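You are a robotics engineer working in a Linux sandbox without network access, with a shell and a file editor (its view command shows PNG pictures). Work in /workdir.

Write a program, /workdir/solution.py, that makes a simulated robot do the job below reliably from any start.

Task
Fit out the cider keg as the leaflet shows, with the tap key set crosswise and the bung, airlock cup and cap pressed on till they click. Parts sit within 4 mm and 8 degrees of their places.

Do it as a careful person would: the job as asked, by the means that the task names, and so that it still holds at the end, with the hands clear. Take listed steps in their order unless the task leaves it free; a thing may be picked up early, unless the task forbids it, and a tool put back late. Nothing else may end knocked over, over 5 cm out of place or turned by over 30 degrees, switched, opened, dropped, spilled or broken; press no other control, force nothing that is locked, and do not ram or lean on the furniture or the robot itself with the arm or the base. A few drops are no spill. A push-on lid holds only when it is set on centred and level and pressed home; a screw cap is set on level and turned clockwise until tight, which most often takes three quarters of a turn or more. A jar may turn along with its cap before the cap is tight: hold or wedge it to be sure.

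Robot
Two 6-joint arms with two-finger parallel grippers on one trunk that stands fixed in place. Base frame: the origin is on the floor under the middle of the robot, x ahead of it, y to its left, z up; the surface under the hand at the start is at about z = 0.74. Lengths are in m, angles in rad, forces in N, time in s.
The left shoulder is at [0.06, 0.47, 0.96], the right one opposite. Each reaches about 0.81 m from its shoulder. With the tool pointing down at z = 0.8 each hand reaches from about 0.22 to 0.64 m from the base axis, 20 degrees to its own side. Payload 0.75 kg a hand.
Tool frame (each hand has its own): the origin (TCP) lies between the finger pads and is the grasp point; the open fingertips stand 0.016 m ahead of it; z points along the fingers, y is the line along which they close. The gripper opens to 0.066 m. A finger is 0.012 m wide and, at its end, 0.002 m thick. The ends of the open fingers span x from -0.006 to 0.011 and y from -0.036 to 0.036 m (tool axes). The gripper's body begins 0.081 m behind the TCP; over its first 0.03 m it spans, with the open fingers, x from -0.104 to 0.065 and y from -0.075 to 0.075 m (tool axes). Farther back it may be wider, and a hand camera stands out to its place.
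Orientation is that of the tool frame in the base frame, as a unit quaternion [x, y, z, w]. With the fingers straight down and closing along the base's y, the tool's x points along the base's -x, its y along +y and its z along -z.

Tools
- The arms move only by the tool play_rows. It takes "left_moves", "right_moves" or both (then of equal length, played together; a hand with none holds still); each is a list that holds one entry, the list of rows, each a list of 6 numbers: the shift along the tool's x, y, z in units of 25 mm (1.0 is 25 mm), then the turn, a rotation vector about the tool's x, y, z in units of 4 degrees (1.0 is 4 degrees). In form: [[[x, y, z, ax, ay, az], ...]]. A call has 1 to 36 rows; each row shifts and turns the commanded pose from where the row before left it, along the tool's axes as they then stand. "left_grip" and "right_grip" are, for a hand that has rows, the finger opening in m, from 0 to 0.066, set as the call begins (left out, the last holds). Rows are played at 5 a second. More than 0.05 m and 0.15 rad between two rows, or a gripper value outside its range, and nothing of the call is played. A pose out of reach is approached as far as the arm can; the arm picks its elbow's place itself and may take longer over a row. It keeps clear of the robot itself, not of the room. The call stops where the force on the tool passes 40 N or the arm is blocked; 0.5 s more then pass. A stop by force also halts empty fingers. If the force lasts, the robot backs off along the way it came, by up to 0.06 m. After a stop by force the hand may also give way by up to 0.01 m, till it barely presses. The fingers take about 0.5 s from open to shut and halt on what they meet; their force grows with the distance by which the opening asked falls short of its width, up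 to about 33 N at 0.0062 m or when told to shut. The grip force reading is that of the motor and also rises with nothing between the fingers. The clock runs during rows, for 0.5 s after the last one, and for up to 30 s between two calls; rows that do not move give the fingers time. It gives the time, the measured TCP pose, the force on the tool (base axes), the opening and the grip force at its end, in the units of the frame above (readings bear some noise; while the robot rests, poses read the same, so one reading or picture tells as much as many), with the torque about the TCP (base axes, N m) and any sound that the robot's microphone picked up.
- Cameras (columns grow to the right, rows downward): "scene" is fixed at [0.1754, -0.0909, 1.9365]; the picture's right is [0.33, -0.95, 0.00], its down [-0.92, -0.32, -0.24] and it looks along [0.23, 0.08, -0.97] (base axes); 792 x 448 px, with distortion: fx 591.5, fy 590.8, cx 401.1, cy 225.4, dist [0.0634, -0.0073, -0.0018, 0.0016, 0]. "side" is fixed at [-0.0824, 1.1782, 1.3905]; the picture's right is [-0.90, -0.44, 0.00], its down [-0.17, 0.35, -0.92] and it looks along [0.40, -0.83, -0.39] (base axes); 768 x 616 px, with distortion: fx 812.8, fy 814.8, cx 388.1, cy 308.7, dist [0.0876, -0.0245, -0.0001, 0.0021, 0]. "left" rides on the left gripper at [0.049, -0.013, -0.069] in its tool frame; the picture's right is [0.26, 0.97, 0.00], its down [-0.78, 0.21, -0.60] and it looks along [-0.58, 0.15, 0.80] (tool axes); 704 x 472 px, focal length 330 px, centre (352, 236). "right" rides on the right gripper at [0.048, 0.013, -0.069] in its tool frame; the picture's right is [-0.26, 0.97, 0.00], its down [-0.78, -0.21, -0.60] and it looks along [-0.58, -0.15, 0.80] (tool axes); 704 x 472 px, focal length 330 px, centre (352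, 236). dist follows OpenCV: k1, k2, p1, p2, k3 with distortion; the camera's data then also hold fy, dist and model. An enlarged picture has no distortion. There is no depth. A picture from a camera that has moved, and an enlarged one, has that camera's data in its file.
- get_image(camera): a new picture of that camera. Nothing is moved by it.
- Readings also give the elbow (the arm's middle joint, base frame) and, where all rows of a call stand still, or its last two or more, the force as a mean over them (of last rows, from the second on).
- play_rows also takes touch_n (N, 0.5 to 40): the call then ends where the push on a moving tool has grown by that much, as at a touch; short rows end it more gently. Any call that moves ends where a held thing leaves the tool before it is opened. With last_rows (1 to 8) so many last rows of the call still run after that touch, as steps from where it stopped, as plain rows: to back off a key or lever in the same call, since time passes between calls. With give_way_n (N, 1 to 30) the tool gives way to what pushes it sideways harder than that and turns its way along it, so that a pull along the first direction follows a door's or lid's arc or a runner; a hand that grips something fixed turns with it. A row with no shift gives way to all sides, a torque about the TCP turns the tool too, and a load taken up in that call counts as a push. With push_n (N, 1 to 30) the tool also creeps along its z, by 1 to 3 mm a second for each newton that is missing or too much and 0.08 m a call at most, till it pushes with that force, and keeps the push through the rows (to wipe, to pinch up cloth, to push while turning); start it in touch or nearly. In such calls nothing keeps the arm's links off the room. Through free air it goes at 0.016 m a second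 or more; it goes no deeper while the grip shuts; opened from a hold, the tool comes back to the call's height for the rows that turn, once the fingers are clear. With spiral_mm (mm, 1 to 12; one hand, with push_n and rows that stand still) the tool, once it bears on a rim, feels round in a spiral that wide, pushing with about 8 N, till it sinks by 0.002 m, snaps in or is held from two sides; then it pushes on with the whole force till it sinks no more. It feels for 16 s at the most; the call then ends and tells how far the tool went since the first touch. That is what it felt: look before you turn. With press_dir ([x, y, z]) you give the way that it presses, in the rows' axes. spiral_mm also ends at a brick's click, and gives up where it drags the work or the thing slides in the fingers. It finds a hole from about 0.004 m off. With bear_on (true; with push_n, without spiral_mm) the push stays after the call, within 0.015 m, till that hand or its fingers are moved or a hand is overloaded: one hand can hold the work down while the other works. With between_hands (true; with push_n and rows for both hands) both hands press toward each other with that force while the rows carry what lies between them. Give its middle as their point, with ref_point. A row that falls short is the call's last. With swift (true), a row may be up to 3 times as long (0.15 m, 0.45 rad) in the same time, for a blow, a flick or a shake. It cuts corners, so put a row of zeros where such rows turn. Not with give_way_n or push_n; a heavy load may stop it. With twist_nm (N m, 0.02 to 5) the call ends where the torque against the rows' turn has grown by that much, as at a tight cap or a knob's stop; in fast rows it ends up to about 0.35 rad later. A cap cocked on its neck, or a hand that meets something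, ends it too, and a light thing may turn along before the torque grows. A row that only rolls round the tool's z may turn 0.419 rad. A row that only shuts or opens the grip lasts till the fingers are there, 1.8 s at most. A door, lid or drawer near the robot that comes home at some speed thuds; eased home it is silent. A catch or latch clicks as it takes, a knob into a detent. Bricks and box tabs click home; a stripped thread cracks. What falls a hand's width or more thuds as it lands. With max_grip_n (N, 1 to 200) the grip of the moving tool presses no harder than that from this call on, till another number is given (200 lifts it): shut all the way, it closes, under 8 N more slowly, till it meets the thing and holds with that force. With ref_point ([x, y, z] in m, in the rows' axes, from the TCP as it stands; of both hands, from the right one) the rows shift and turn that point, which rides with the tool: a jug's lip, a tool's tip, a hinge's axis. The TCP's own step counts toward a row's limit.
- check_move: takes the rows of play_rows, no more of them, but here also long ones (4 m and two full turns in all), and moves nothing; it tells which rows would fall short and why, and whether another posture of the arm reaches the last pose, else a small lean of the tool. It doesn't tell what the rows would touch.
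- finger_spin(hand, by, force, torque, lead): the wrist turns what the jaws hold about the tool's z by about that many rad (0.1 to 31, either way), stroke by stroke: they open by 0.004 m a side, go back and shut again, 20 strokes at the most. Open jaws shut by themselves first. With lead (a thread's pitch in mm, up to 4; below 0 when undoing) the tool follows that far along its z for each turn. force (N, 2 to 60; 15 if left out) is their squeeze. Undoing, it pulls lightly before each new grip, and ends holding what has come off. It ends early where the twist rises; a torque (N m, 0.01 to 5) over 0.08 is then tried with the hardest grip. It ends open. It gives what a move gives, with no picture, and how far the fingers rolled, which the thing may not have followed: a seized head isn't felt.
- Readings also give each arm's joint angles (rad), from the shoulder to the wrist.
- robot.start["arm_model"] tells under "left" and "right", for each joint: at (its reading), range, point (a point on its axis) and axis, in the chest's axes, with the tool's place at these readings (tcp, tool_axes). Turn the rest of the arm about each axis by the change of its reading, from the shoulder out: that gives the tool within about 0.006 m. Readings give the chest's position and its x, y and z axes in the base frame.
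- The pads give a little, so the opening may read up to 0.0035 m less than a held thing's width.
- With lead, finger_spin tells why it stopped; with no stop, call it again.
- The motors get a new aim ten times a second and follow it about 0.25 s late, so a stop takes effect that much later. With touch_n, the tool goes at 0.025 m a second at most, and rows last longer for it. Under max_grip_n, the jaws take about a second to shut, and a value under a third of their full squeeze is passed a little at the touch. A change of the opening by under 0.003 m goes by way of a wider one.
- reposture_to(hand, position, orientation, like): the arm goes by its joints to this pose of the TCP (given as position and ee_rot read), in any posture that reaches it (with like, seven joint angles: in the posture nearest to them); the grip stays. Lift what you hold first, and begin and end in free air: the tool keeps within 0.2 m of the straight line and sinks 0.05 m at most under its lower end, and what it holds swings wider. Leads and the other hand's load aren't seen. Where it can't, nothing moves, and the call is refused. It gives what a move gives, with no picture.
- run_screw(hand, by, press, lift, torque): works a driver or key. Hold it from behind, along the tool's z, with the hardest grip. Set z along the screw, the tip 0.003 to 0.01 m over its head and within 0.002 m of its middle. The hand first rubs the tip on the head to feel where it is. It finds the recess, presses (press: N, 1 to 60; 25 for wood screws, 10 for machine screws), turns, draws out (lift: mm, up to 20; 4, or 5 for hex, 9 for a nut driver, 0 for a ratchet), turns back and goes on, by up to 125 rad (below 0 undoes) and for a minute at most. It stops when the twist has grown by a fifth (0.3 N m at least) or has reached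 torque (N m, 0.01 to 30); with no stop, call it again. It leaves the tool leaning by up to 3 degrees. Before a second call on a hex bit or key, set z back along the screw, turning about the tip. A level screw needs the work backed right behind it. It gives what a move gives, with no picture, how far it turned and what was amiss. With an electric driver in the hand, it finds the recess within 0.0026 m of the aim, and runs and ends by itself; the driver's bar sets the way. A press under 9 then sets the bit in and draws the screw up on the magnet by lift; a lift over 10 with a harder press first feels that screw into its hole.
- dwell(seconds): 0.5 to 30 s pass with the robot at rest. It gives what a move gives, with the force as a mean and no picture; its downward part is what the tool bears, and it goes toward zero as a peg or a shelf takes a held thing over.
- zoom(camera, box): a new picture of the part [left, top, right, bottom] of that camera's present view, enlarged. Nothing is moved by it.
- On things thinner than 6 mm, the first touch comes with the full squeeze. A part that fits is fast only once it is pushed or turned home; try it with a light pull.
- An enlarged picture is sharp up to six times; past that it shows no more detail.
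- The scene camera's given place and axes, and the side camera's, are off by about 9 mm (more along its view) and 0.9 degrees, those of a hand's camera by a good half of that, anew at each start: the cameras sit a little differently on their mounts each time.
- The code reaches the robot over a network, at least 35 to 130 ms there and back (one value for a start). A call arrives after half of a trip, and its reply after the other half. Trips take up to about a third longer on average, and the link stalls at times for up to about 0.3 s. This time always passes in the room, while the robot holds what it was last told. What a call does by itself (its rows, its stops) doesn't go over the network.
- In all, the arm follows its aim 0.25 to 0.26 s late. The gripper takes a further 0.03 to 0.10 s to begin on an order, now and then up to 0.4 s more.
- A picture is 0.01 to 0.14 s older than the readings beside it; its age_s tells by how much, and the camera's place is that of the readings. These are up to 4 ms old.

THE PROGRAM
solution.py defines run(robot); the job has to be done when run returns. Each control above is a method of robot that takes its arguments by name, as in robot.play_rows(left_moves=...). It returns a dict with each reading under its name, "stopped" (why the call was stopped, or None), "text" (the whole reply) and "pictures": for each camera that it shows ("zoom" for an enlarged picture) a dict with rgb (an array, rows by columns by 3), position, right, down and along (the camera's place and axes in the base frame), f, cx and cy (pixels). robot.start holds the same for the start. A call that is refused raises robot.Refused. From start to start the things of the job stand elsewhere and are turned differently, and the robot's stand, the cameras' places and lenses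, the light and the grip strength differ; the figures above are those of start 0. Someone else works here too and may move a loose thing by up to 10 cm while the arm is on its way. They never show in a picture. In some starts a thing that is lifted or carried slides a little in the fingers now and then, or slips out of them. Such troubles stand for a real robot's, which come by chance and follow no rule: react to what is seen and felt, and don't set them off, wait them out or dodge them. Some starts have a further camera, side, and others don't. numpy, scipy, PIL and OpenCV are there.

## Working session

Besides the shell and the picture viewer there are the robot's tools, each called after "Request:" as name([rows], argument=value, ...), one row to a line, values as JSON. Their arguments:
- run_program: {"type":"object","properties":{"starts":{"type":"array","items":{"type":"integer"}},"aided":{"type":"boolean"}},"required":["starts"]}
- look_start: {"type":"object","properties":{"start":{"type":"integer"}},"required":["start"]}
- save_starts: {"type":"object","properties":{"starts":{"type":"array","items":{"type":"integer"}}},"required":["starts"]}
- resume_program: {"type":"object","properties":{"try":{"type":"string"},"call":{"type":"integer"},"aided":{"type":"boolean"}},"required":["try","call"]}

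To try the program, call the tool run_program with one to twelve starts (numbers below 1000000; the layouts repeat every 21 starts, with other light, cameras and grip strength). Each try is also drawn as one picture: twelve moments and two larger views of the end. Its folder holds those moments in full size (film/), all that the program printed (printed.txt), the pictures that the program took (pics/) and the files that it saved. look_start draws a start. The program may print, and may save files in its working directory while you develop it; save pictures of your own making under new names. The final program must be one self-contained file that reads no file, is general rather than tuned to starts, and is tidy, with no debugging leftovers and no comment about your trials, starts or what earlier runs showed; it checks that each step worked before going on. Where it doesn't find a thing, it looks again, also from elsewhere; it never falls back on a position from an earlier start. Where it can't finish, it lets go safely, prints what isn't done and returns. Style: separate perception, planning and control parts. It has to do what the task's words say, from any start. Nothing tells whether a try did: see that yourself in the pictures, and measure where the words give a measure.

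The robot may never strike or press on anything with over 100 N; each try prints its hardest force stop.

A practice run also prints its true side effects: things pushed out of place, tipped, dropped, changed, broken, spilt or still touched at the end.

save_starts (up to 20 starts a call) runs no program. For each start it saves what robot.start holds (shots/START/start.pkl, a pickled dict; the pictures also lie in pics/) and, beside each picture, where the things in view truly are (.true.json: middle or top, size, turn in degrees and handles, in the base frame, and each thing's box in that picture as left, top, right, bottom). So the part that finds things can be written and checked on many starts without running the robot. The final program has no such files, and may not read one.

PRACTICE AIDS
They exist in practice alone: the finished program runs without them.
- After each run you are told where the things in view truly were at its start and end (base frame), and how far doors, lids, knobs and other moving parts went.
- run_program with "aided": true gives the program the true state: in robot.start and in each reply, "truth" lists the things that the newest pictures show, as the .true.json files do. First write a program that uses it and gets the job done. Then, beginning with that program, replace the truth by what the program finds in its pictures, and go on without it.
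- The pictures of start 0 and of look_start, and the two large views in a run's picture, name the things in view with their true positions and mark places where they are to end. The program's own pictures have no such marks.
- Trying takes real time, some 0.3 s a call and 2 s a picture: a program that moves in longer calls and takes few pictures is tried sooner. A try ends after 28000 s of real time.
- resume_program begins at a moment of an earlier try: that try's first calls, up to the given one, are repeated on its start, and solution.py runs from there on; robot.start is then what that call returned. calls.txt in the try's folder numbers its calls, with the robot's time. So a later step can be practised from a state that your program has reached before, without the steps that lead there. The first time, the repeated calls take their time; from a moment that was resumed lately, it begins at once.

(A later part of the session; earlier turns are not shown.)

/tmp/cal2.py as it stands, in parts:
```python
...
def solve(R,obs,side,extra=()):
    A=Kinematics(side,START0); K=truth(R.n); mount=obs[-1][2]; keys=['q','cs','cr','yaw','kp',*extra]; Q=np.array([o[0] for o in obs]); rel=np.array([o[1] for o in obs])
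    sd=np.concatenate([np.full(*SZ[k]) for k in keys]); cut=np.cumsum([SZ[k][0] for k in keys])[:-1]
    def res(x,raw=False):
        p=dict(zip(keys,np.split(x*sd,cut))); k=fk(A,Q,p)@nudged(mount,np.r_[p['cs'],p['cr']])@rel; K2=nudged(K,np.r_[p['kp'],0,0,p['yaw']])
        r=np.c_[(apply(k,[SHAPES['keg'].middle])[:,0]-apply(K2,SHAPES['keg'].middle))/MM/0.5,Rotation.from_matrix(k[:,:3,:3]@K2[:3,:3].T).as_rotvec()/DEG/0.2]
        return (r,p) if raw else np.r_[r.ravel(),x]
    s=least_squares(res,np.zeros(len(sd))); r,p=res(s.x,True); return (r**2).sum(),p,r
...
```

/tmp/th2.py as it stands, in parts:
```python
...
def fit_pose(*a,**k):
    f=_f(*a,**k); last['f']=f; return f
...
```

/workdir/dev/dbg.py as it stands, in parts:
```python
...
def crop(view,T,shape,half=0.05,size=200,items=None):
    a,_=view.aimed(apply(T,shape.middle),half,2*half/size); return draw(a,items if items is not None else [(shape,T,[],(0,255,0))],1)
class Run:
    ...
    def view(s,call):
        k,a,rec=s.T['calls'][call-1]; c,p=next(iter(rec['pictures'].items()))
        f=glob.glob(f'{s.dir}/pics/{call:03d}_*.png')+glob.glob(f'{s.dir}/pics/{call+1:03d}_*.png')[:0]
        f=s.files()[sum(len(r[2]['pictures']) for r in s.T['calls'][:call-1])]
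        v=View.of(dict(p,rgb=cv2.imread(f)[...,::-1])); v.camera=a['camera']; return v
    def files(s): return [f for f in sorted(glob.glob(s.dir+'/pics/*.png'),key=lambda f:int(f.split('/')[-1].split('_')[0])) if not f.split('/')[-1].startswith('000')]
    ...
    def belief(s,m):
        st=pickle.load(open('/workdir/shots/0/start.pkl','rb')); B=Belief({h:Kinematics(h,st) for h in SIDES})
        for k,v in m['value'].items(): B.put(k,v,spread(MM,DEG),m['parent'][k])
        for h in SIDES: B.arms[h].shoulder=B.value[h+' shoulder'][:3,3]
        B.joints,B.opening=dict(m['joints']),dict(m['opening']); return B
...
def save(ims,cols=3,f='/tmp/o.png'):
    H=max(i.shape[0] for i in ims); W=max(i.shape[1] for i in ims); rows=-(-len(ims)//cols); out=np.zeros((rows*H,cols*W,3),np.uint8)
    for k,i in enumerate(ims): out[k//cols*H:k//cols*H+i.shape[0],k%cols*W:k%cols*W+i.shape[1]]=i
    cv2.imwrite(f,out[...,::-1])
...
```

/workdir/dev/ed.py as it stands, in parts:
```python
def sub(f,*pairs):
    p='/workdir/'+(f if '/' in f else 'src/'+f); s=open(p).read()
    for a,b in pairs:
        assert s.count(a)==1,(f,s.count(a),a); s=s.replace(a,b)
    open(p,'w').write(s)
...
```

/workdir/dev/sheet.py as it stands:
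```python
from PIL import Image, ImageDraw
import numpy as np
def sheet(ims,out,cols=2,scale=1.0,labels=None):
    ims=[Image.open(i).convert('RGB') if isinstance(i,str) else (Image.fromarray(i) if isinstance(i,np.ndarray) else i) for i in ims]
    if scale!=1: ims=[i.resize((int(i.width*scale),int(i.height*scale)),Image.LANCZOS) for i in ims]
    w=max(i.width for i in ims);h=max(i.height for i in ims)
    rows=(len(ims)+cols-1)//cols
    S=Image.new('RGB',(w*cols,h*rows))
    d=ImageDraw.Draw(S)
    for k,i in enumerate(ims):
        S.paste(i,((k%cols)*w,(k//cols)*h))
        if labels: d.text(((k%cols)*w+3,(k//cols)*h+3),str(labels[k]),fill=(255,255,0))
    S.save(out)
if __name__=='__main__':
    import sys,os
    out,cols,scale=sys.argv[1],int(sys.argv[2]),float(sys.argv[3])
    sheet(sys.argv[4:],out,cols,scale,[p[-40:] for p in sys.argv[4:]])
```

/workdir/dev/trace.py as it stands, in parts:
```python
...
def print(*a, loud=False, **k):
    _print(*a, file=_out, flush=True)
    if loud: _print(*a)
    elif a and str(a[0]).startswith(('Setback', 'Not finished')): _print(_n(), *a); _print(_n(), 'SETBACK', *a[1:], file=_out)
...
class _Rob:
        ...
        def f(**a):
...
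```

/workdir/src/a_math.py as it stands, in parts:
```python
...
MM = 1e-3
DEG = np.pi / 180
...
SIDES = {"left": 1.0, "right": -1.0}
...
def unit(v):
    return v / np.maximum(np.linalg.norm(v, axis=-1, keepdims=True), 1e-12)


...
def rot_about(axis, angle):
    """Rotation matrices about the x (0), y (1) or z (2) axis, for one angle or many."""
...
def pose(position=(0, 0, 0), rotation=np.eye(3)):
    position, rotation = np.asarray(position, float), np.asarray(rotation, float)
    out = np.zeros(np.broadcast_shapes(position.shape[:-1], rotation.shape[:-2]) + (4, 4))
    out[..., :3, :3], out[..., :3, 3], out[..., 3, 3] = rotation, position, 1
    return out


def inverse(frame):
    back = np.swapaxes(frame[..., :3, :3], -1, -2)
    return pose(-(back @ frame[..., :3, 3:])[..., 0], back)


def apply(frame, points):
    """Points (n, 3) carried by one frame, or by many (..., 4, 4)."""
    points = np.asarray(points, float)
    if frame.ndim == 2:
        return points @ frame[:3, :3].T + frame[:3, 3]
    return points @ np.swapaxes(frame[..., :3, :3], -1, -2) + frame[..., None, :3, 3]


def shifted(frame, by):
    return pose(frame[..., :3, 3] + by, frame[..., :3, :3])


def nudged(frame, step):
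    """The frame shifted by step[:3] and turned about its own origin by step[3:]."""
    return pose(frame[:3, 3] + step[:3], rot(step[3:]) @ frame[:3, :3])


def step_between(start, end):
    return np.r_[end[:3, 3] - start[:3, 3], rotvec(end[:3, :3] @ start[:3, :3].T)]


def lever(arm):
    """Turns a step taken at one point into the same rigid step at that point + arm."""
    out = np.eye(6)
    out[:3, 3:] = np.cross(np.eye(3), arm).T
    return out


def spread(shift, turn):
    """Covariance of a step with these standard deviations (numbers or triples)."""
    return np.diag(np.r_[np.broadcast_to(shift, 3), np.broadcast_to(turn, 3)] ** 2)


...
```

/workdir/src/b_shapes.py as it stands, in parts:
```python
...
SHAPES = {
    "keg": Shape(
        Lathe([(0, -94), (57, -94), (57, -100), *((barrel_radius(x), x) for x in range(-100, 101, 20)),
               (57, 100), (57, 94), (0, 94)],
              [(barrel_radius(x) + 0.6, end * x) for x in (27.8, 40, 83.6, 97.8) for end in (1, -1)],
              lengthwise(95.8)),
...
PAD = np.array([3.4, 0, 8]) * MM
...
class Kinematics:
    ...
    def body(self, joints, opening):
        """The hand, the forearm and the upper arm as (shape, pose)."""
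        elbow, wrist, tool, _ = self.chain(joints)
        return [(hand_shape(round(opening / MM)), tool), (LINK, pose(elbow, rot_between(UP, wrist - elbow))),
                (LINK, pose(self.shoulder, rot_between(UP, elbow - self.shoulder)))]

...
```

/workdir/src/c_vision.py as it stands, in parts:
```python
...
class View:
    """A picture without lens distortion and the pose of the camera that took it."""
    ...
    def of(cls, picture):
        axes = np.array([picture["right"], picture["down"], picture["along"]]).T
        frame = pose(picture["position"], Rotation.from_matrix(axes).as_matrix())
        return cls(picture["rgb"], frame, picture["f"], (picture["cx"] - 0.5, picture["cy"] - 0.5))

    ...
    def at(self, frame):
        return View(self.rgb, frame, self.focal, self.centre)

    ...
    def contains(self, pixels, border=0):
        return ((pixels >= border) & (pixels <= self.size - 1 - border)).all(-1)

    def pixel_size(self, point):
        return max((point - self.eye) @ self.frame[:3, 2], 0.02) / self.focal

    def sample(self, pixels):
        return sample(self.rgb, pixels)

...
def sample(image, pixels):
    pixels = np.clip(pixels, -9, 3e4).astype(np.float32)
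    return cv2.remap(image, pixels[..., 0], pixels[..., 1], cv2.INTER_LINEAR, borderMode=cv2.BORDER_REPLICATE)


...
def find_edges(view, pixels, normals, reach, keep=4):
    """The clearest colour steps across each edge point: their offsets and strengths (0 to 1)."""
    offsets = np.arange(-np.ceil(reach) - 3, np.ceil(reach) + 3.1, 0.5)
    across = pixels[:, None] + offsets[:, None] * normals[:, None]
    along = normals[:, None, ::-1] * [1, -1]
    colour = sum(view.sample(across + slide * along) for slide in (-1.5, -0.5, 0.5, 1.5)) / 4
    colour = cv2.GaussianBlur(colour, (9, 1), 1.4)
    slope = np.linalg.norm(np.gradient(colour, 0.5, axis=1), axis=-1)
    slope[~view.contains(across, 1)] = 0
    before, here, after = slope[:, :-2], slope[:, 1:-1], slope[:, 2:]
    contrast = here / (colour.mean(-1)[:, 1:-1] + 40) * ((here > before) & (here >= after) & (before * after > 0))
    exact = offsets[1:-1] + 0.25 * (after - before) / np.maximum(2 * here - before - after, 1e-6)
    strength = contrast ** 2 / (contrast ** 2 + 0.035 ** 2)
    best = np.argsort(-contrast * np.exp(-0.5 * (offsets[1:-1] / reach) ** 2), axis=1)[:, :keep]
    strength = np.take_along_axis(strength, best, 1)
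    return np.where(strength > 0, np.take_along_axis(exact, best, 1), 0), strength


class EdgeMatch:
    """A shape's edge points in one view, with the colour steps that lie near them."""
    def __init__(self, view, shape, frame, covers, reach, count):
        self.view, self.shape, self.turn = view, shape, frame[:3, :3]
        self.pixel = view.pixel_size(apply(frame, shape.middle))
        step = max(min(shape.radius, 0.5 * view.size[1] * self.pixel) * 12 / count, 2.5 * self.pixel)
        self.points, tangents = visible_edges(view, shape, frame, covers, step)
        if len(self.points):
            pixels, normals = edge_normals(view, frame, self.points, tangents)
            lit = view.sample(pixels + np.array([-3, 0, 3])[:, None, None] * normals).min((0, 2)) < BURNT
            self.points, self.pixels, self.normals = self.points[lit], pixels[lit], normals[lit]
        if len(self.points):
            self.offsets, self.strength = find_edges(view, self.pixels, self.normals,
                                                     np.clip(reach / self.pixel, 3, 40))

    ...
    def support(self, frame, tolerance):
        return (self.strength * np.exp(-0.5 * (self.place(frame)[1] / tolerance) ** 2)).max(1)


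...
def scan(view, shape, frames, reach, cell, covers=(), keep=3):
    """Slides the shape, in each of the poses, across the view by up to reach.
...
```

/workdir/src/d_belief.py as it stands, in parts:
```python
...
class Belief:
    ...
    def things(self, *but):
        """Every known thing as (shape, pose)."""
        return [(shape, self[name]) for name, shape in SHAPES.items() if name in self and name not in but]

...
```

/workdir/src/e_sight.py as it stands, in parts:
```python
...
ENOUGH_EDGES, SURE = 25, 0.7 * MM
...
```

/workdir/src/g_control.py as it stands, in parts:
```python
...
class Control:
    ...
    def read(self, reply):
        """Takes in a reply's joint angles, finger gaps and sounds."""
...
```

```bash
cd /workdir && sed -n 36,50p dev/trace.py && cat > dev/cupset.py <<'E'
exec(open('/workdir/dev/dbg.py').read())
import sys
name=sys.argv[1]; rng=np.random.default_rng(0); out=[]
for d in sorted(glob.glob('/workdir/runs/05[0-2]_*')):
    R=Run(d.split('/')[-1]); files=R.files(); idx=np.cumsum([0]+[len(r[2]['pictures']) for r in R.T['calls']])
    ms=[m for m in R.T['meas'] if m['name']==name and m.get('count',99)>=40 and m['score']>0]
    seen=set(); ms=[m for m in ms if m['call'] not in seen and not seen.add(m['call'])]
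    keep=ms if R.n==190 else [ms[i] for i in rng.permutation(len(ms))[:10]]
    for m in keep:
        c=m['call']; k,a,rec=R.T['calls'][c-1]; p=next(iter(rec['pictures'].values()))
        B=R.belief(m); cam=m['camera']
        covers=[(*l,1.5*MM if s==cam else 8*MM) for s in SIDES for l in B.body(s)]+[(*t,1.2*MM) for t in B.things(name)]
        out.append(dict(run=R.n,call=c,file=files[idx[c-1]],pic=p,m=m,parent=m['parent'][name]))
pickle.dump(out,open(f'/tmp/{name}set.pkl','wb')); print(len(out))
E
python dev/cupset.py cup
```

```text
        if after: after(self, c, out, *a, **k)
        return out
    setattr(cls, name, new)
def _view(self, c, out, *a, **k): out.call = len(_T['calls'])
_wrap(Sight, 'view', after=_view)
def _match(self, c, out, view, name, shape, covers, noise):
    fit, prior = out; B = self.belief; e = B[name]
    _T['meas'].append(dict(call=view.call, name=name, cam=self.aligned(view).frame, camera=view.camera, expected=e, frame=fit.frame, score=fit.score, prior=prior,
                           value=dict(B.value), parent=dict(B.parent), joints=dict(B.joints), opening=dict(B.opening)))
    if view.camera != 'scene' or name != 'key' or fit.score > 0.45:
        print('   #%d see %s/%s %.2f n%d d%s sd%s' % (view.call, view.camera[0], name, fit.score, fit.count, _st(step_between(e, fit.frame)), _s(np.sqrt(np.diag(prior))[:3] / MM)))
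_wrap(Sight, 'match', after=_match)
def _search(self, c, out, view, name, *a):
    print('  ', _n(), 'search', view.camera, name, out and _s(apply(self.belief[name], SHAPES[name].middle) / MM) + ' tilt %.0f' % (angle_between(self.belief[name][:3, 2], UP) / DEG))
_wrap(Sight, 'search', after=_search)
418
```

```bash
cd /workdir && sed -n '/^class Lathe/,/^class Hull/p' src/a_math.py && sed -n '/^class Shape/,$p' src/a_math.py && cat > dev/cuptest.py <<'E'
exec(open('/workdir/dev/dbg.py').read())
import sys
NAME='cup'
def load(name='cup'):
    out=[]
    for it in pickle.load(open(f'/tmp/{name}set.pkl','rb')):
        m=it['m']; B=Run.belief(None,m); cam=m['camera']
        it['covers']=[(*l,1.5*MM if s==cam else 8*MM) for s in SIDES for l in B.body(s)]+[(*t,1.2*MM) for t in B.things(name)]
        out.append(it)
    return out
def view_of(it):
    return View.of(dict(it['pic'],rgb=cv2.imread(it['file'])[...,::-1])).at(it['m']['cam'])
def match(view,shape,expected,prior,covers):
    middle=apply(expected,shape.middle); to_middle=lever(middle-expected[:3,3])[:3]; across=view.frame[:3,:2].T@to_middle
    doubt=np.sqrt(np.linalg.eigvalsh(across@prior@across.T)[-1]); starts=[expected]
    if doubt>0.8*MM:
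        cell=max(shape.radius/70,doubt/14,view.pixel_size(middle)); starts+=[f for _,f in scan(view,shape,[expected],3.5*doubt,cell,covers)]
    reach=np.clip(3*doubt,1.5*MM,max(shape.radius/14,2.5*MM))
    fits=[fit_pose([view],shape,s,expected,prior,covers,reach) for s in starts]
    for fit in fits:
        step=step_between(expected,fit.frame); surprise=max(step@np.linalg.solve(prior,step)-9,0)
        fit.score*=np.exp(-surprise/60)*min(fit.count/ENOUGH_EDGES,1)
    return max(fits,key=lambda f:f.score)
E
cat > /tmp/t.py <<'E'
exec(open('/workdir/dev/cuptest.py').read())
D=load(); S=SHAPES['cup']; acc={}
for it in D:
    m=it['m']
    if m['score']<0.2 or it['call'] in(462,463) and it['run']==190: continue
    v=view_of(it); E=EdgeMatch(v,S,m['frame'],it['covers'],1*MM,300)
    if len(E.points)<10: continue
    sup=E.support(m['frame'],max(1,0.3*MM/E.pixel)); P=E.points/MM; r=np.hypot(P[:,0],P[:,1]); z=P[:,2]
    cls=np.where(abs(z-72)<.05,np.where(r>17,'rim out','rim in'),np.where(abs(z-26)<.05,'ring26',np.where(z<.05,'ring0',np.where(z>78.95,'ring79',np.where(r>17.9,'wall out',np.where(r>15,'wall in',np.where(z<23.5,'spigot',np.where(z<30,'cone',np.where(z>72,'tube top','tube'))))))))))
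    key=('scene' if m['camera']=='scene' else 'hand', 'held' if it['parent'] in SIDES else str(it['parent']))
    for c in set(cls): acc.setdefault(key,{}).setdefault(c,[]).append((sup[cls==c].sum(),(cls==c).sum()))
for k,v in sorted(acc.items()):
    tot=sum(np.sum(x,0)[1] for x in v.values())
    print(k,max(map(len,v.values())),' '.join('%s %.2f(%d%%)'%(c,np.sum(x,0)[0]/np.sum(x,0)[1],100*np.sum(x,0)[1]/tot) for c,x in sorted(v.items())))
E
python /tmp/t.py
```

```text
class Lathe:
    """A solid of revolution about the z axis of its frame.

    profile: its section as (radius, height) corners, from the bottom round the outside.
    rims: the circles that show as edges in a picture.
    """
    CELL, PAD = 0.25 * MM, 24 * MM

    def __init__(self, profile, rims=(), frame=np.eye(4)):
        self.profile = np.array(profile, float) * MM
        self.rims = np.array(rims, float).reshape(-1, 2) * MM
        self.frame, self.into = frame, inverse(frame)
        self.low = np.array([0, self.profile[:, 1].min() - self.PAD])
        self.high = self.profile.max(0) + self.PAD
        radius, height = self.profile[:, 0].max(), self.profile[:, 1]
        self.corners = apply(frame, list(itertools.product(
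            (-radius, radius), (-radius, radius), (height.min(), height.max()))))

    def table(self):
        """The signed distance from the profile on a grid of radii and heights."""
        grid = np.stack(np.meshgrid(*(np.arange(a, b + 2 * self.CELL, self.CELL)
                                      for a, b in zip(self.low, self.high)), indexing="ij"), -1)
        nearest, inside = np.full(grid.shape[:2], np.inf), np.zeros(grid.shape[:2], bool)
        for a, b in zip(self.profile, np.roll(self.profile, -1, 0)):
            if a[0] == b[0] == 0:
                continue
            share = np.clip((grid - a) @ (b - a) / ((b - a) @ (b - a)), 0, 1)
            nearest = np.minimum(nearest, np.linalg.norm(grid - a - share[..., None] * (b - a), axis=-1))
            if a[1] != b[1]:
                crossing = a[0] + (grid[..., 1] - a[1]) * (b[0] - a[0]) / (b[1] - a[1])
                inside ^= ((a[1] > grid[..., 1]) != (b[1] > grid[..., 1])) & (grid[..., 0] < crossing)
        return np.where(inside, -nearest, nearest)

    def distance(self, points):
        local = apply(self.into, points)
        radius, height = np.hypot(local[..., 0], local[..., 1]), local[..., 2]
        r, z = np.minimum(radius, self.high[0]), np.clip(height, self.low[1], self.high[1])
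        i, j = (r / self.CELL + 0.5).astype(int), ((z - self.low[1]) / self.CELL + 0.5).astype(int)
        return self.table[i, j] + 0.8 * np.hypot(radius - r, height - z)

    def edges(self, eye, step):
        """Points and tangents of the rims and of the outline as seen from the eye."""
        eye = apply(self.into, eye)
        found = []
        for radius, height in self.rims:
            turn = np.linspace(0, 2 * np.pi, max(8, int(2 * np.pi * radius / step)), endpoint=False)
            cos, sin = np.cos(turn), np.sin(turn)
            found.append((np.c_[radius * cos, radius * sin, height + 0 * cos], np.c_[-sin, cos, 0 * cos]))
        for (r0, z0), (r1, z1) in zip(self.profile, self.profile[1:]):
            if z1 - z0 < 2.5 * MM:
                continue
            cos = (r0 + (r1 - r0) * (eye[2] - z0) / (z1 - z0)) / max(np.hypot(*eye[:2]), 1e-9)
            for sign in (1, -1) if abs(cos) < 0.95 else ():
                turn = np.arctan2(eye[1], eye[0]) + sign * np.arccos(cos)
                out = np.array([np.cos(turn), np.sin(turn), 0])
                found.append(along_line(r0 * out + z0 * UP, r1 * out + z1 * UP, step))
        return [(apply(self.frame, p), t @ self.frame[:3, :3].T) for p, t in found]


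class Hull:
class Shape:
    """A rigid thing made of solids. A clear one hides nothing."""

    def __init__(self, *solids, clear=False):
        self.solids, self.clear = solids, clear
        self.round = len(solids) == 1 and isinstance(solids[0], Lathe)
        corners = np.vstack([solid.corners for solid in solids])
        self.low, self.high = corners.min(0), corners.max(0)
        self.middle, self.radius = (self.low + self.high) / 2, np.linalg.norm(self.high - self.low) / 2

    def distance(self, points, within=np.inf):
        """Signed distance of the points from the surface, cut off at within."""
        out = np.full(points.shape[:-1], float(within))
        for solid in self.solids:
            low, high = solid.corners.min(0) - within, solid.corners.max(0) + within
            near = ((points > low) & (points < high)).all(-1)
            if near.any():
                out[near] = np.minimum(out[near], solid.distance(points[near]))
        return out

    def edges(self, eye, step):
        found = [pair for solid in self.solids for pair in solid.edges(eye, step)]
        return np.vstack([p for p, _ in found]), np.vstack([t for _, t in found])  File "/tmp/t.py", line 9
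    cls=np.where(abs(z-72)<.05,np.where(r>17,'rim out','rim in'),np.where(abs(z-26)<.05,'ring26',np.where(z<.05,'ring0',np.where(z>78.95,'ring79',np.where(r>17.9,'wall out',np.where(r>15,'wall in',np.where(z<23.5,'spigot',np.where(z<30,'cone',np.where(z>72,'tube top','tube'))))))))))
                                                                                                                                                                                                                                                                                           ^
SyntaxError: unmatched ')'
```

```bash
cd /workdir && python - <<'E'
s=open('/tmp/t.py').read().replace("'tube'))))))))))","'tube'))))))))))"[:-1]); open('/tmp/t.py','w').write(s)
E
python /tmp/t.py
```

```text
('hand', 'None') 37 cone 0.24(0%) rim in 0.59(17%) rim out 0.53(19%) ring0 0.63(2%) ring26 0.47(17%) ring79 0.50(2%) spigot 0.47(6%) tube 0.34(14%) tube top 0.57(2%) wall out 0.82(15%)
('hand', 'bung') 153 cone 0.32(0%) rim in 0.67(21%) rim out 0.76(25%) ring0 0.08(0%) ring26 0.59(17%) ring79 0.56(2%) spigot 0.35(0%) tube 0.46(9%) tube top 0.60(1%) wall out 0.91(21%)
('hand', 'held') 110 cone 0.37(0%) rim in 0.68(16%) rim out 0.63(17%) ring0 0.46(2%) ring26 0.55(21%) ring79 0.50(3%) spigot 0.51(7%) tube 0.42(15%) tube top 0.60(3%) wall in 0.79(0%) wall out 0.88(12%)
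('scene', 'None') 47 cone 0.46(0%) rim in 0.52(20%) rim out 0.73(23%) ring0 0.19(3%) ring26 0.62(22%) ring79 0.68(4%) spigot 0.21(4%) tube 0.58(9%) tube top 0.63(0%) wall out 0.90(10%)
('scene', 'bung') 25 cone 0.58(0%) rim in 0.49(12%) rim out 0.63(15%) ring0 0.34(0%) ring26 0.78(38%) ring79 0.83(1%) spigot 0.43(1%) tube 0.54(7%) tube top 0.86(0%) wall out 0.83(21%)
('scene', 'held') 13 cone 0.74(0%) rim in 0.66(25%) rim out 0.77(31%) ring0 0.03(0%) ring26 0.62(10%) ring79 0.55(7%) spigot 0.16(1%) tube 0.63(9%) tube top 0.46(2%) wall out 0.94(10%)
```

```bash
cd /workdir && cat > /tmp/t2.py <<'E'
exec(open('/workdir/dev/cuptest.py').read())
D=load(); S=SHAPES['cup']
MODE=sys.argv[1:]
def make(floor):
  def find_edges(view, pixels, normals, reach, keep=4):
    offsets = np.arange(-np.ceil(reach) - 3, np.ceil(reach) + 3.1, 0.5)
    across = pixels[:, None] + offsets[:, None] * normals[:, None]
    along = normals[:, None, ::-1] * [1, -1]
    colour = sum(view.sample(across + slide * along) for slide in (-1.5, -0.5, 0.5, 1.5)) / 4
    colour = cv2.GaussianBlur(colour, (9, 1), 1.4)
    slope = np.linalg.norm(np.gradient(colour, 0.5, axis=1), axis=-1)
    slope[~view.contains(across, 1)] = 0
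    before, here, after = slope[:, :-2], slope[:, 1:-1], slope[:, 2:]
    rel = here / (colour.mean(-1)[:, 1:-1] + 40)
    contrast = rel * ((here > before) & (here >= after) & (before * after > 0))
    exact = offsets[1:-1] + 0.25 * (after - before) / np.maximum(2 * here - before - after, 1e-6)
    f=floor(rel,view); FL.append(np.mean(f))
    strength = contrast ** 2 / (contrast ** 2 + f ** 2)
    best = np.argsort(-contrast * np.exp(-0.5 * (offsets[1:-1] / reach) ** 2), axis=1)[:, :keep]
    strength = np.take_along_axis(strength, best, 1)
    return np.where(strength > 0, np.take_along_axis(exact, best, 1), 0), strength
  return find_edges
V={'old':lambda r,v:0.035,'f02':lambda r,v:0.02,'f012':lambda r,v:0.012,
   'g2':lambda r,v:np.clip(2*np.median(r),0.008,0.035),'g3':lambda r,v:np.clip(3*np.median(r),0.01,0.045),
   'q25':lambda r,v:np.clip(5*np.quantile(r,0.25),0.01,0.045),
   'p2':lambda r,v:np.clip(2*np.median(r,1,keepdims=True),0.01,0.045)}
for mode in MODE:
    find_edges=make(V[mode]); rng=np.random.default_rng(0); T=[];F=[];E=[];G=[];FL=[];fl=[]
    for it in D:
        m=it['m']
        if m['score']<0.19 or it['call'] in(462,463) and it['run']==190: continue
        v=view_of(it); FL.clear(); f=match(v,S,m['expected'],m['prior'],it['covers']); fl.append(np.mean(FL))
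        side=unit(np.cross(m['expected'][:3,2],v.eye-m['expected'][:3,3]))*rng.choice([-1,1]); 
        g=match(v,S,shifted(m['expected'],side*rng.uniform(.045,.06)),m['prior']+spread(2*MM,1*DEG),it['covers'])
        T.append(f.score); F.append(g.score if g.count>=40 else np.nan); G.append(it['run']==190)
        if it['parent']=='bung' and m['camera']!='scene' and np.sqrt(m['prior'][2,2])<1*MM:
            C=lever(-m['expected'][:3,2]*0.058)@spread(1.5*MM,2.5*DEG)@lever(-m['expected'][:3,2]*0.058).T
            e=nudged(m['expected'],rng.multivariate_normal(np.zeros(6),C)); h=match(v,S,e,C,it['covers'])
            st=step_between(m['expected'],h.frame); top=apply(h.frame,(0,0,.05))-apply(m['expected'],(0,0,.05))
            E.append([np.linalg.norm(st[:2])/MM,np.linalg.norm(top)/MM,np.linalg.norm(st[3:5])/DEG])
    T,F,E,G=map(np.array,(T,F,E,G))
    print(mode,'true',np.percentile(T[~G],[1,5,25,50]),'190',np.percentile(T[G],[0,10,25,50]),'false',np.nanpercentile(F,[50,75,90,95,99]),'err',np.percentile(E,[50,90],0).ravel(),len(E),'floor',np.percentile(fl,[5,50,95])*100,flush=True)
E
(python /tmp/t2.py old f02 f012 q25 > /tmp/a.txt & python /tmp/t2.py g2 g3 p2 > /tmp/b.txt; wait); cat /tmp/a.txt /tmp/b.txt
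```

```text
old true [0.22 0.43 0.61 0.68] 190 [0.2  0.26 0.31 0.44] false [0.19 0.25 0.3  0.34 0.42] err [0.98 0.85 0.66 2.91 2.35 3.05] 164 floor [3.5 3.5 3.5]
f02 true [0.24 0.44 0.7  0.75] 190 [0.22 0.34 0.42 0.55] false [0.27 0.32 0.38 0.42 0.49] err [1.04 0.89 0.78 3.71 2.45 2.87] 164 floor [2. 2. 2.]
f012 true [0.25 0.44 0.75 0.8 ] 190 [0.25 0.43 0.52 0.62] false [0.35 0.41 0.47 0.49 0.57] err [1.07 0.92 0.88 3.84 2.55 2.95] 164 floor [1.2 1.2 1.2]
q25 true [0.23 0.43 0.65 0.71] 190 [0.18 0.38 0.49 0.56] false [0.28 0.32 0.37 0.4  0.45] err [0.96 0.82 0.65 2.81 2.28 2.92] 164 floor [1.23 2.75 4.5 ]
g2 true [0.23 0.43 0.64 0.7 ] 190 [0.2  0.39 0.5  0.57] false [0.31 0.35 0.38 0.4  0.47] err [0.99 0.88 0.67 2.91 2.44 3.12] 164 floor [1.21 3.07 3.5 ]
g3 true [0.21 0.42 0.59 0.65] 190 [0.18 0.37 0.43 0.52] false [0.24 0.28 0.32 0.35 0.42] err [0.95 0.79 0.63 2.81 2.25 2.85] 164 floor [1.81 4.25 4.5 ]
p2 true [0.22 0.43 0.67 0.73] 190 [0.21 0.4  0.49 0.55] false [0.29 0.33 0.37 0.4  0.45] err [0.96 0.85 0.65 2.88 2.45 2.89] 164 floor [1.7  3.09 4.39]
```

```bash
cd /workdir && python - <<'E'
s=open('/tmp/t2.py').read().replace("V={","V={'g3b':lambda r,v:np.clip(3*np.median(r),0.01,0.035),'g4':lambda r,v:np.clip(4*np.median(r),0.01,0.04),'p3':lambda r,v:np.clip(3*np.median(r,1,keepdims=True),0.012,0.04),'p4':lambda r,v:np.clip(4*np.median(r,1,keepdims=True),0.012,0.04),'q7':lambda r,v:np.clip(7*np.quantile(r,0.25),0.01,0.04),'pq':lambda r,v:np.clip(6*np.quantile(r,0.25,axis=1,keepdims=True),0.012,0.04),")
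open('/tmp/t2.py','w').write(s)
E
(python /tmp/t2.py g3b g4 p3 > /tmp/a.txt & python /tmp/t2.py p4 q7 pq > /tmp/b.txt; wait); cat /tmp/a.txt /tmp/b.txt
```

```text
g3b true [0.22 0.43 0.62 0.68] 190 [0.2  0.38 0.43 0.52] false [0.24 0.28 0.32 0.36 0.43] err [0.98 0.85 0.66 2.91 2.46 3.08] 164 floor [1.79 3.5  3.5 ]
g4 true [0.22 0.43 0.59 0.65] 190 [0.19 0.34 0.38 0.48] false [0.21 0.25 0.3  0.33 0.42] err [0.93 0.84 0.64 2.86 2.47 2.76] 164 floor [2.34 4.   4.  ]
p3 true [0.22 0.43 0.64 0.7 ] 190 [0.21 0.36 0.45 0.51] false [0.24 0.28 0.32 0.36 0.43] err [0.97 0.83 0.62 2.84 2.49 2.86] 164 floor [2.18 3.33 4.  ]
p4 true [0.22 0.43 0.63 0.68] 190 [0.21 0.33 0.43 0.48] false [0.21 0.26 0.31 0.35 0.43] err [0.96 0.87 0.64 2.85 2.41 2.92] 164 floor [2.43 3.59 4.  ]
q7 true [0.22 0.43 0.62 0.68] 190 [0.21 0.38 0.47 0.54] false [0.23 0.28 0.33 0.37 0.43] err [0.94 0.85 0.67 2.89 2.28 3.08] 164 floor [1.72 3.68 4.  ]
pq true [0.22 0.43 0.66 0.72] 190 [0.19 0.38 0.46 0.52] false [0.22 0.27 0.31 0.36 0.46] err [0.94 0.8  0.65 2.83 2.46 2.91] 164 floor [1.98 3.12 3.96]
```

```bash
cd /workdir && cp -r src /tmp/src_052 && python - <<'E'
exec(open('/workdir/dev/ed.py').read())
sub('c_vision.py',
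('''def find_edges(view, pixels, normals, reach, keep=4):
    """The clearest colour steps across each edge point: their offsets and strengths (0 to 1)."""''',
'''def find_edges(view, pixels, normals, reach, faint, keep=4):
    """The clearest colour steps across each edge point: their offsets and strengths (0 to 1).

    If faint ones are sought, a step only has to stand out from the picture's grain.
    """'''),
('''    contrast = here / (colour.mean(-1)[:, 1:-1] + 40) * ((here > before) & (here >= after) & (before * after > 0))
''','''    contrast = here / (colour.mean(-1)[:, 1:-1] + 40)
    clear = np.clip(7 * np.quantile(contrast, 0.25), 0.01, 0.035) if faint else 0.035
    contrast *= (here > before) & (here >= after) & (before * after > 0)
'''),
('(contrast ** 2 + 0.035 ** 2)','(contrast ** 2 + clear ** 2)'),
('np.clip(reach / self.pixel, 3, 40))','np.clip(reach / self.pixel, 3, 40), shape.clear)'))
E
grep -n "find_edges" src/*.py dev/*.py | grep -v "^dev/cup"; cat > /tmp/v.py <<'E'
exec(open('/workdir/dev/cuptest.py').read())
D=[it for it in load() if it['run']==190 and 504<=it['call']<=542]; S=SHAPES['cup']; ims=[]
for it in D:
    m=it['m']; v=view_of(it); f=match(v,S,m['expected'],m['prior'],it['covers'])
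    print(it['call'],m['camera'],'%.2f %.2f'%(m['score'],f.score),step_between(m['expected'],m['frame'])*np.repeat([1e3,57.3],3),step_between(m['expected'],f.frame)*np.repeat([1e3,57.3],3))
    if it['call'] in(529,530,533):
        ims+=[crop(v,f.frame,S,0.05,500,[]),crop(v,f.frame,S,0.05,500,[(S,f.frame,[],(0,255,0)),(S,m['expected'],[],(255,0,0))])]
save([ims[i] for i in (0,2,4,1,3,5)],3)
E
python /tmp/v.py
```

```text
src/c_vision.py:114:def find_edges(view, pixels, normals, reach, faint, keep=4):
src/c_vision.py:150:            self.offsets, self.strength = find_edges(view, self.pixels, self.normals,
504 right 0.28 0.46 [ 0.51  0.01 -0.36  0.15 -0.42 -0.15] [ 1.09  0.2  -0.46  0.3  -0.86 -0.17]
506 right 0.46 0.50 [ 1.35  3.28  0.38  4.47 -1.64  0.01] [ 1.35  3.29  0.39  4.48 -1.64  0.01]
507 scene 0.59 0.60 [ 0.75 -3.4  -2.24 -0.64  0.41 -0.65] [ 0.55 -3.55 -2.41 -0.78  0.56 -0.73]
509 right 0.41 0.47 [ 0.18  0.15 -0.02 -0.01 -0.18 -0.02] [ 0.2   0.22 -0.01  0.07 -0.2  -0.02]
510 scene 0.57 0.57 [-0.42 -4.31 -0.56 -4.14  0.31  0.06] [-0.42 -4.31 -0.56 -4.14  0.31  0.06]
512 right 0.45 0.50 [ 0.56  4.31  0.61  3.97 -0.61 -0.09] [ 0.59  4.32  0.61  3.97 -0.64 -0.09]
513 scene 0.50 0.50 [-0.1   0.5   0.07 -0.26  0.01 -0.04] [-0.1   0.5   0.07 -0.26  0.01 -0.04]
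516 right 0.41 0.45 [ 0.04 -0.08 -0.17 -0.05 -0.03 -0.01] [ 0.02 -0.14 -0.19 -0.16  0.01 -0.01]
517 left 0.43 0.43 [-0.36  0.53 -0.6  -0.09  0.06 -0.01] [-0.36  0.53 -0.6  -0.09  0.06 -0.01]
520 right 0.38 0.43 [-0.97 -0.12  0.75  1.01  0.75  0.05] [-0.86  0.05  0.7   1.03  0.63  0.04]
521 left 0.70 0.70 [-1.99 -6.33  0.04 -4.82  1.42  0.01] [-1.99 -6.33  0.04 -4.82  1.42  0.01]
522 scene 0.75 0.75 [-0.22  0.79  0.6  -0.29 -0.01  0.5 ] [-0.22  0.79  0.6  -0.29 -0.01  0.5 ]
524 right 0.41 0.47 [ 0.68  4.33  0.96  5.23 -0.88 -0.29] [ 0.72  4.16  0.92  5.01 -0.92 -0.26]
525 left 0.69 0.69 [-0.58 -0.88 -0.24 -0.35  0.23  0.2 ] [-0.58 -0.88 -0.24 -0.35  0.23  0.2 ]
526 scene 0.64 0.64 [-0.02  0.43  0.31 -0.    0.06  0.04] [-0.02  0.43  0.31 -0.    0.06  0.04]
529 right 0.44 0.51 [ 0.77  5.49  1.1   6.36 -0.76 -0.2 ] [ 0.79  5.46  1.11  6.33 -0.8  -0.24]
530 left 0.43 0.43 [-0.55 -0.36  0.2  -0.13  0.4   0.18] [-0.55 -0.36  0.2  -0.13  0.4   0.18]
532 right 0.38 0.44 [-0.31 -4.34 -1.33 -5.36  0.33 -0.01] [ 0.25  0.06  0.06  0.08 -0.39 -0.02]
533 left 0.72 0.72 [-0.12 -5.41 -1.1  -6.19  0.28 -0.15] [-0.12 -5.41 -1.1  -6.19  0.28 -0.15]
534 scene 0.63 0.63 [ 0.03  0.41  0.36 -0.08  0.05  0.02] [ 0.03  0.41  0.36 -0.08  0.05  0.02]
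538 right 0.42 0.48 [ 0.33  4.87  1.44  6.37 -0.55 -0.2 ] [ 0.38  4.81  1.43  6.35 -0.59 -0.21]
539 left 0.42 0.42 [-0.46 -0.03 -0.11 -0.02  0.03 -0.21] [-0.46 -0.03 -0.11 -0.02  0.03 -0.21]
541 right 0.39 0.45 [-0.   -0.34  0.1   0.32  0.   -0.  ] [ 0.03 -0.1   0.07  0.44 -0.02 -0.01]
542 left 0.75 0.75 [-0.42 -4.84 -1.55 -5.79  0.47 -0.24] [-0.42 -4.84 -1.55 -5.79  0.47 -0.24]
```

View /tmp/o.png

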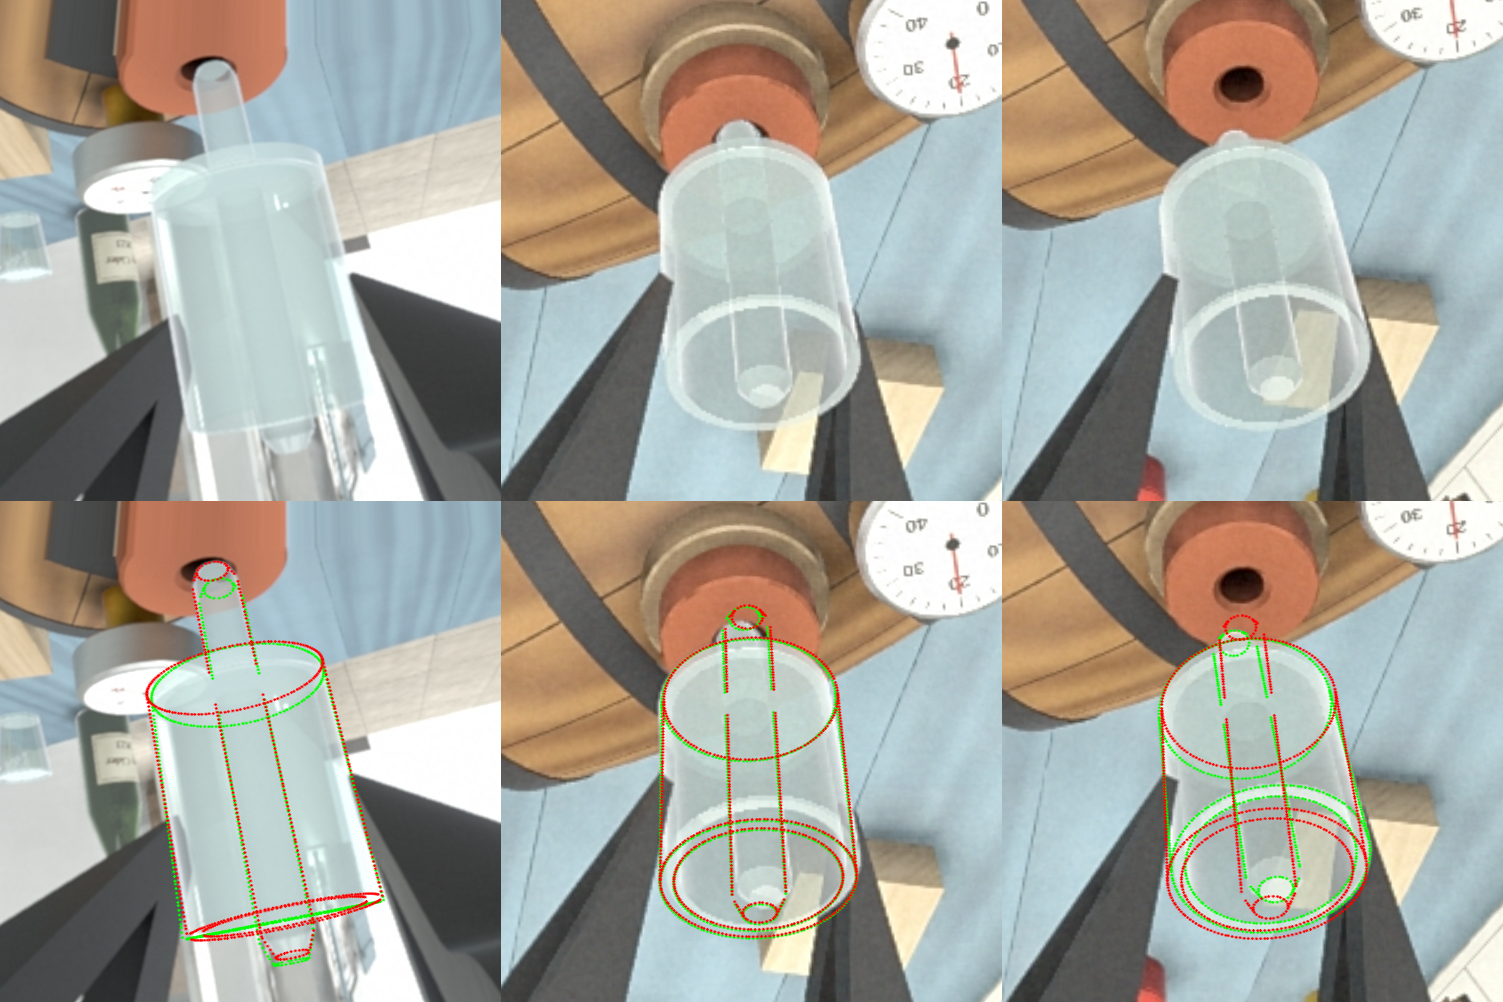

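```bash
cd /workdir && cat > /tmp/t3.py <<'E'
exec(open('/workdir/dev/dbg.py').read()); import re
for d in sorted(glob.glob('/workdir/runs/049_*')+glob.glob('/workdir/runs/05[0-2]_*')):
    try: R=Run(d.split('/')[-1])
    except Exception: continue
    ms=[m for m in R.T['meas'] if m['name']=='cup' and m['parent']['cup'] in SIDES]
    oth=[m for m in ms if m['camera'] in SIDES and m['camera']!=m['parent']['cup'] and m['score']>0.3]
    if not oth: print(R.n,'no watch'); continue
    m=oth[-1]; own=[o for o in ms if o['camera']==m['parent']['cup'] and o['call']<m['call']][-1]
    eye=apply(inverse(own['frame']),own['cam'][:3,3]); el=np.degrees(np.arctan2(eye[2]-.072,np.hypot(*eye[:2])))
    txt=open(d+'/log.txt').read()
    print(R.n,'el %.0f'%el,'own %.2f'%own['score'],' '.join('%.2f:%.1f'%(o['score'],np.linalg.norm(step_between(o['expected'],o['frame'])[:2])/MM) for o in oth[:6]),'|',len(re.findall('SETBACK the cup',txt)))
E
python /tmp/t3.py
```

```text
10 el 21 own 0.57 0.70:0.2 0.69:0.5 0.69:0.2 | 0
11 el 7 own 0.65 0.61:0.4 0.65:0.1 0.70:0.1 | 0
12 el 5 own 0.73 0.66:0.8 0.53:0.7 0.55:0.1 0.55:0.2 | 2
13 el -9 own 0.54 0.59:0.7 0.43:0.5 0.43:0.2 0.43:0.1 0.47:0.3 0.52:6.0 | 1
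2 no watch
3 el -34 own 0.49 0.62:0.4 0.69:0.1 0.61:0.1 | 0
4 el -6 own 0.75 0.62:0.5 0.62:0.1 0.61:0.2 | 0
5 el 23 own 0.63 0.54:0.1 0.53:0.3 0.53:0.1 | 0
6 el -34 own 0.64 0.55:0.2 0.55:0.1 0.54:0.2 | 0
7 el 22 own 0.65 0.65:0.8 0.60:0.3 0.59:0.3 0.60:0.3 0.59:0.1 0.62:0.1 | 0
8 el 7 own 0.71 0.64:0.4 0.68:0.4 0.66:0.3 | 5
9 el -24 own 0.56 0.50:0.5 0.56:0.5 0.53:0.5 | 0
100 el 31 own 0.58 0.59:0.3 0.60:0.1 0.58:0.1 0.59:0.0 0.58:0.1 0.61:0.2 | 1
101 el 12 own 0.60 0.64:0.5 0.63:0.1 0.64:0.2 | 0
102 el 12 own 0.66 0.67:0.4 0.76:0.3 0.76:0.2 | 0
103 el 6 own 0.70 0.64:0.5 0.71:0.4 0.72:0.2 | 0
104 el 20 own 0.63 0.73:0.3 0.71:0.2 0.71:0.1 0.69:0.2 0.70:0.1 0.70:0.2 | 1
105 el 4 own 0.57 0.60:0.5 0.59:0.1 0.62:0.2 | 0
106 el -0 own 0.52 0.41:0.2 0.45:0.2 0.43:0.5 0.47:0.7 0.48:0.5 | 0
107 el 25 own 0.59 0.68:0.3 0.68:0.3 0.72:0.2 | 0
108 el 24 own 0.60 0.67:0.5 0.71:0.1 0.70:0.2 | 0
109 el 29 own 0.59 0.67:0.2 0.71:0.2 0.70:0.3 | 0
110 el 25 own 0.59 0.67:0.2 0.67:0.1 0.70:0.1 | 0
111 el 19 own 0.68 0.66:0.4 0.67:0.6 0.68:0.1 | 0
112 el 22 own 0.62 0.64:0.3 0.63:0.3 0.70:0.4 | 0
113 el 7 own 0.67 0.63:0.5 0.69:0.2 0.69:0.1 | 0
114 el 21 own 0.59 0.68:0.1 0.62:0.1 0.58:0.2 | 0
115 el 28 own 0.66 0.68:0.8 0.69:0.4 0.70:0.4 | 0
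116 el 10 own 0.72 0.59:0.3 0.62:0.3 0.63:0.1 | 0
117 el 10 own 0.75 0.67:0.1 0.65:0.2 0.65:0.3 | 0
118 el 1 own 0.67 0.55:0.8 0.62:0.3 0.63:0.4 | 0
119 el 23 own 0.57 0.32:1.4 0.35:1.2 0.48:2.1 | 0
120 el 7 own 0.74 0.64:0.1 0.64:0.1 0.65:0.3 | 0
123 el 13 own 0.68 0.67:0.5 0.75:0.3 0.75:0.4 | 0
127 no watch
140 el 18 own 0.55 0.67:0.2 0.69:0.2 0.68:0.2 | 0
121 el 22 own 0.67 0.65:0.3 0.70:0.2 0.70:0.3 | 0
122 el 13 own 0.59 0.71:0.4 0.72:0.1 0.77:0.2 | 0
124 el 7 own 0.67 0.63:0.1 0.64:0.2 0.63:0.2 | 0
125 el 22 own 0.62 0.56:0.2 0.62:0.2 0.61:0.1 | 0
126 el 0 own 0.66 0.48:1.2 0.63:0.8 0.63:0.3 | 0
138 el 22 own 0.61 0.62:0.4 0.62:0.0 0.65:0.1 | 0
141 el 12 own 0.69 0.61:0.1 0.71:0.2 0.67:0.2 | 0
144 el 11 own 0.73 0.63:0.4 0.71:0.1 0.71:0.2 | 0
148 el -6 own 0.63 0.37:0.3 0.37:0.5 0.38:0.6 0.36:0.3 0.38:0.1 0.36:0.3 | 1
165 el 6 own 0.72 0.70:0.4 0.77:0.2 0.77:0.1 | 0
169 el -0 own 0.56 0.70:0.9 0.64:1.0 0.59:0.6 | 0
190 el -0 own 0.39 0.43:0.6 0.70:6.6 0.69:1.1 0.43:0.7 0.72:5.4 0.42:0.5 | 7
```

```bash
cd /workdir && cat > dev/pairset.py <<'E'
exec(open('/workdir/dev/cuptest.py').read())
S=SHAPES['cup']; out=[]
for d in sorted(glob.glob('/workdir/runs/04[5-9]_*')+glob.glob('/workdir/runs/05[0-2]_*')):
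    try: R=Run(d.split('/')[-1])
    except Exception: continue
    files=R.files(); idx=np.cumsum([0]+[len(r[2]['pictures']) for r in R.T['calls']])
    ms=[m for m in R.T['meas'] if m['name']=='cup' and m['parent']['cup'] in SIDES]
    oth=[m for m in ms if m['camera'] in SIDES and m['camera']!=m['parent']['cup'] and m['score']>0.25]
    def item(m):
        c=m['call']; B=R.belief(m); cam=m['camera']
        return dict(run=R.n,call=c,file=files[idx[c-1]],pic=next(iter(R.T['calls'][c-1][2]['pictures'].values())),m=m,
            covers=[(*l,1.5*MM if s==cam else 8*MM) for s in SIDES for l in B.body(s)]+[(*t,1.2*MM) for t in B.things('cup')],tool=B[m['parent']['cup']])
    seen=set()
    for m in oth[:3]:
        own=[o for o in ms if o['camera']==m['parent']['cup'] and o['call']==m['call']-1]
        if not own or m['call'] in seen: continue
        seen.add(m['call']); a,b=item(own[0]),item(m); vb=view_of(b); T=b['tool']; e=m['expected']
        C=spread((1.5*MM,1*MM,1.5*MM),(0.7*DEG,1.5*DEG,0.7*DEG)); K=np.kron(np.eye(2),T[:3,:3]); L=lever(e[:3,3]-apply(T,PAD)); C=L@K@C@K.T@L.T
        fits=[]
        for t in (-9,-6,-3,0,3,6,9):
            s=T@pose(PAD)@pose(rotation=rot_about(1,t*DEG))@pose(-PAD)@inverse(T)@e; fits.append((match(vb,S,s,C,b['covers']),t))
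        f,t=max(fits,key=lambda x:x[0].score)
        eye=apply(inverse(f.frame),a['m']['cam'][:3,3]); el=np.degrees(np.arctan2(eye[2]-.072,np.hypot(*eye[:2])))
        tilt=(T[:3,:3].T@np.cross(e[:3,2],f.frame[:3,2]))[1]/DEG
        if abs(tilt)>2: print(d[-12:],m['call'],'el %.0f'%el,'%.2f -> %.2f'%(m['score'],f.score),'tilt %.1f'%tilt,flush=True)
        if f.score>0.55:
            a['axis']=f.frame[:3,2]; a['el']=el; a['covers']=None; a['ref']=f.frame; out.append(a)
pickle.dump(out,open('/tmp/pairset.pkl','wb')); print(len(out))
E
python dev/pairset.py
```

```text
/049_start12 373 el -3 0.55 -> 0.63 tilt 8.6
/049_start13 344 el -3 0.59 -> 0.65 tilt 3.2
/049_start13 352 el -6 0.43 -> 0.66 tilt 4.9
/049_start13 355 el -6 0.43 -> 0.66 tilt 5.4
s/049_start9 378 el -27 0.50 -> 0.59 tilt 3.0
s/049_start9 385 el -28 0.56 -> 0.63 tilt 4.0
s/049_start9 388 el -27 0.53 -> 0.62 tilt 3.9
050_start106 275 el -4 0.41 -> 0.68 tilt 4.4
050_start106 279 el -5 0.45 -> 0.73 tilt 4.1
050_start106 282 el -4 0.43 -> 0.69 tilt 3.9
051_start119 212 el 19 0.32 -> 0.58 tilt 3.0
051_start119 219 el 21 0.48 -> 0.64 tilt 2.0
052_start148 275 el -3 0.37 -> 0.59 tilt 5.1
052_start148 279 el -4 0.37 -> 0.62 tilt 4.8
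052_start148 282 el -4 0.38 -> 0.64 tilt 5.4
052_start169 290 el -2 0.59 -> 0.76 tilt 2.2
052_start190 517 el -5 0.43 -> 0.70 tilt 4.3
052_start190 521 el -6 0.70 -> 0.71 tilt 5.0
172
```

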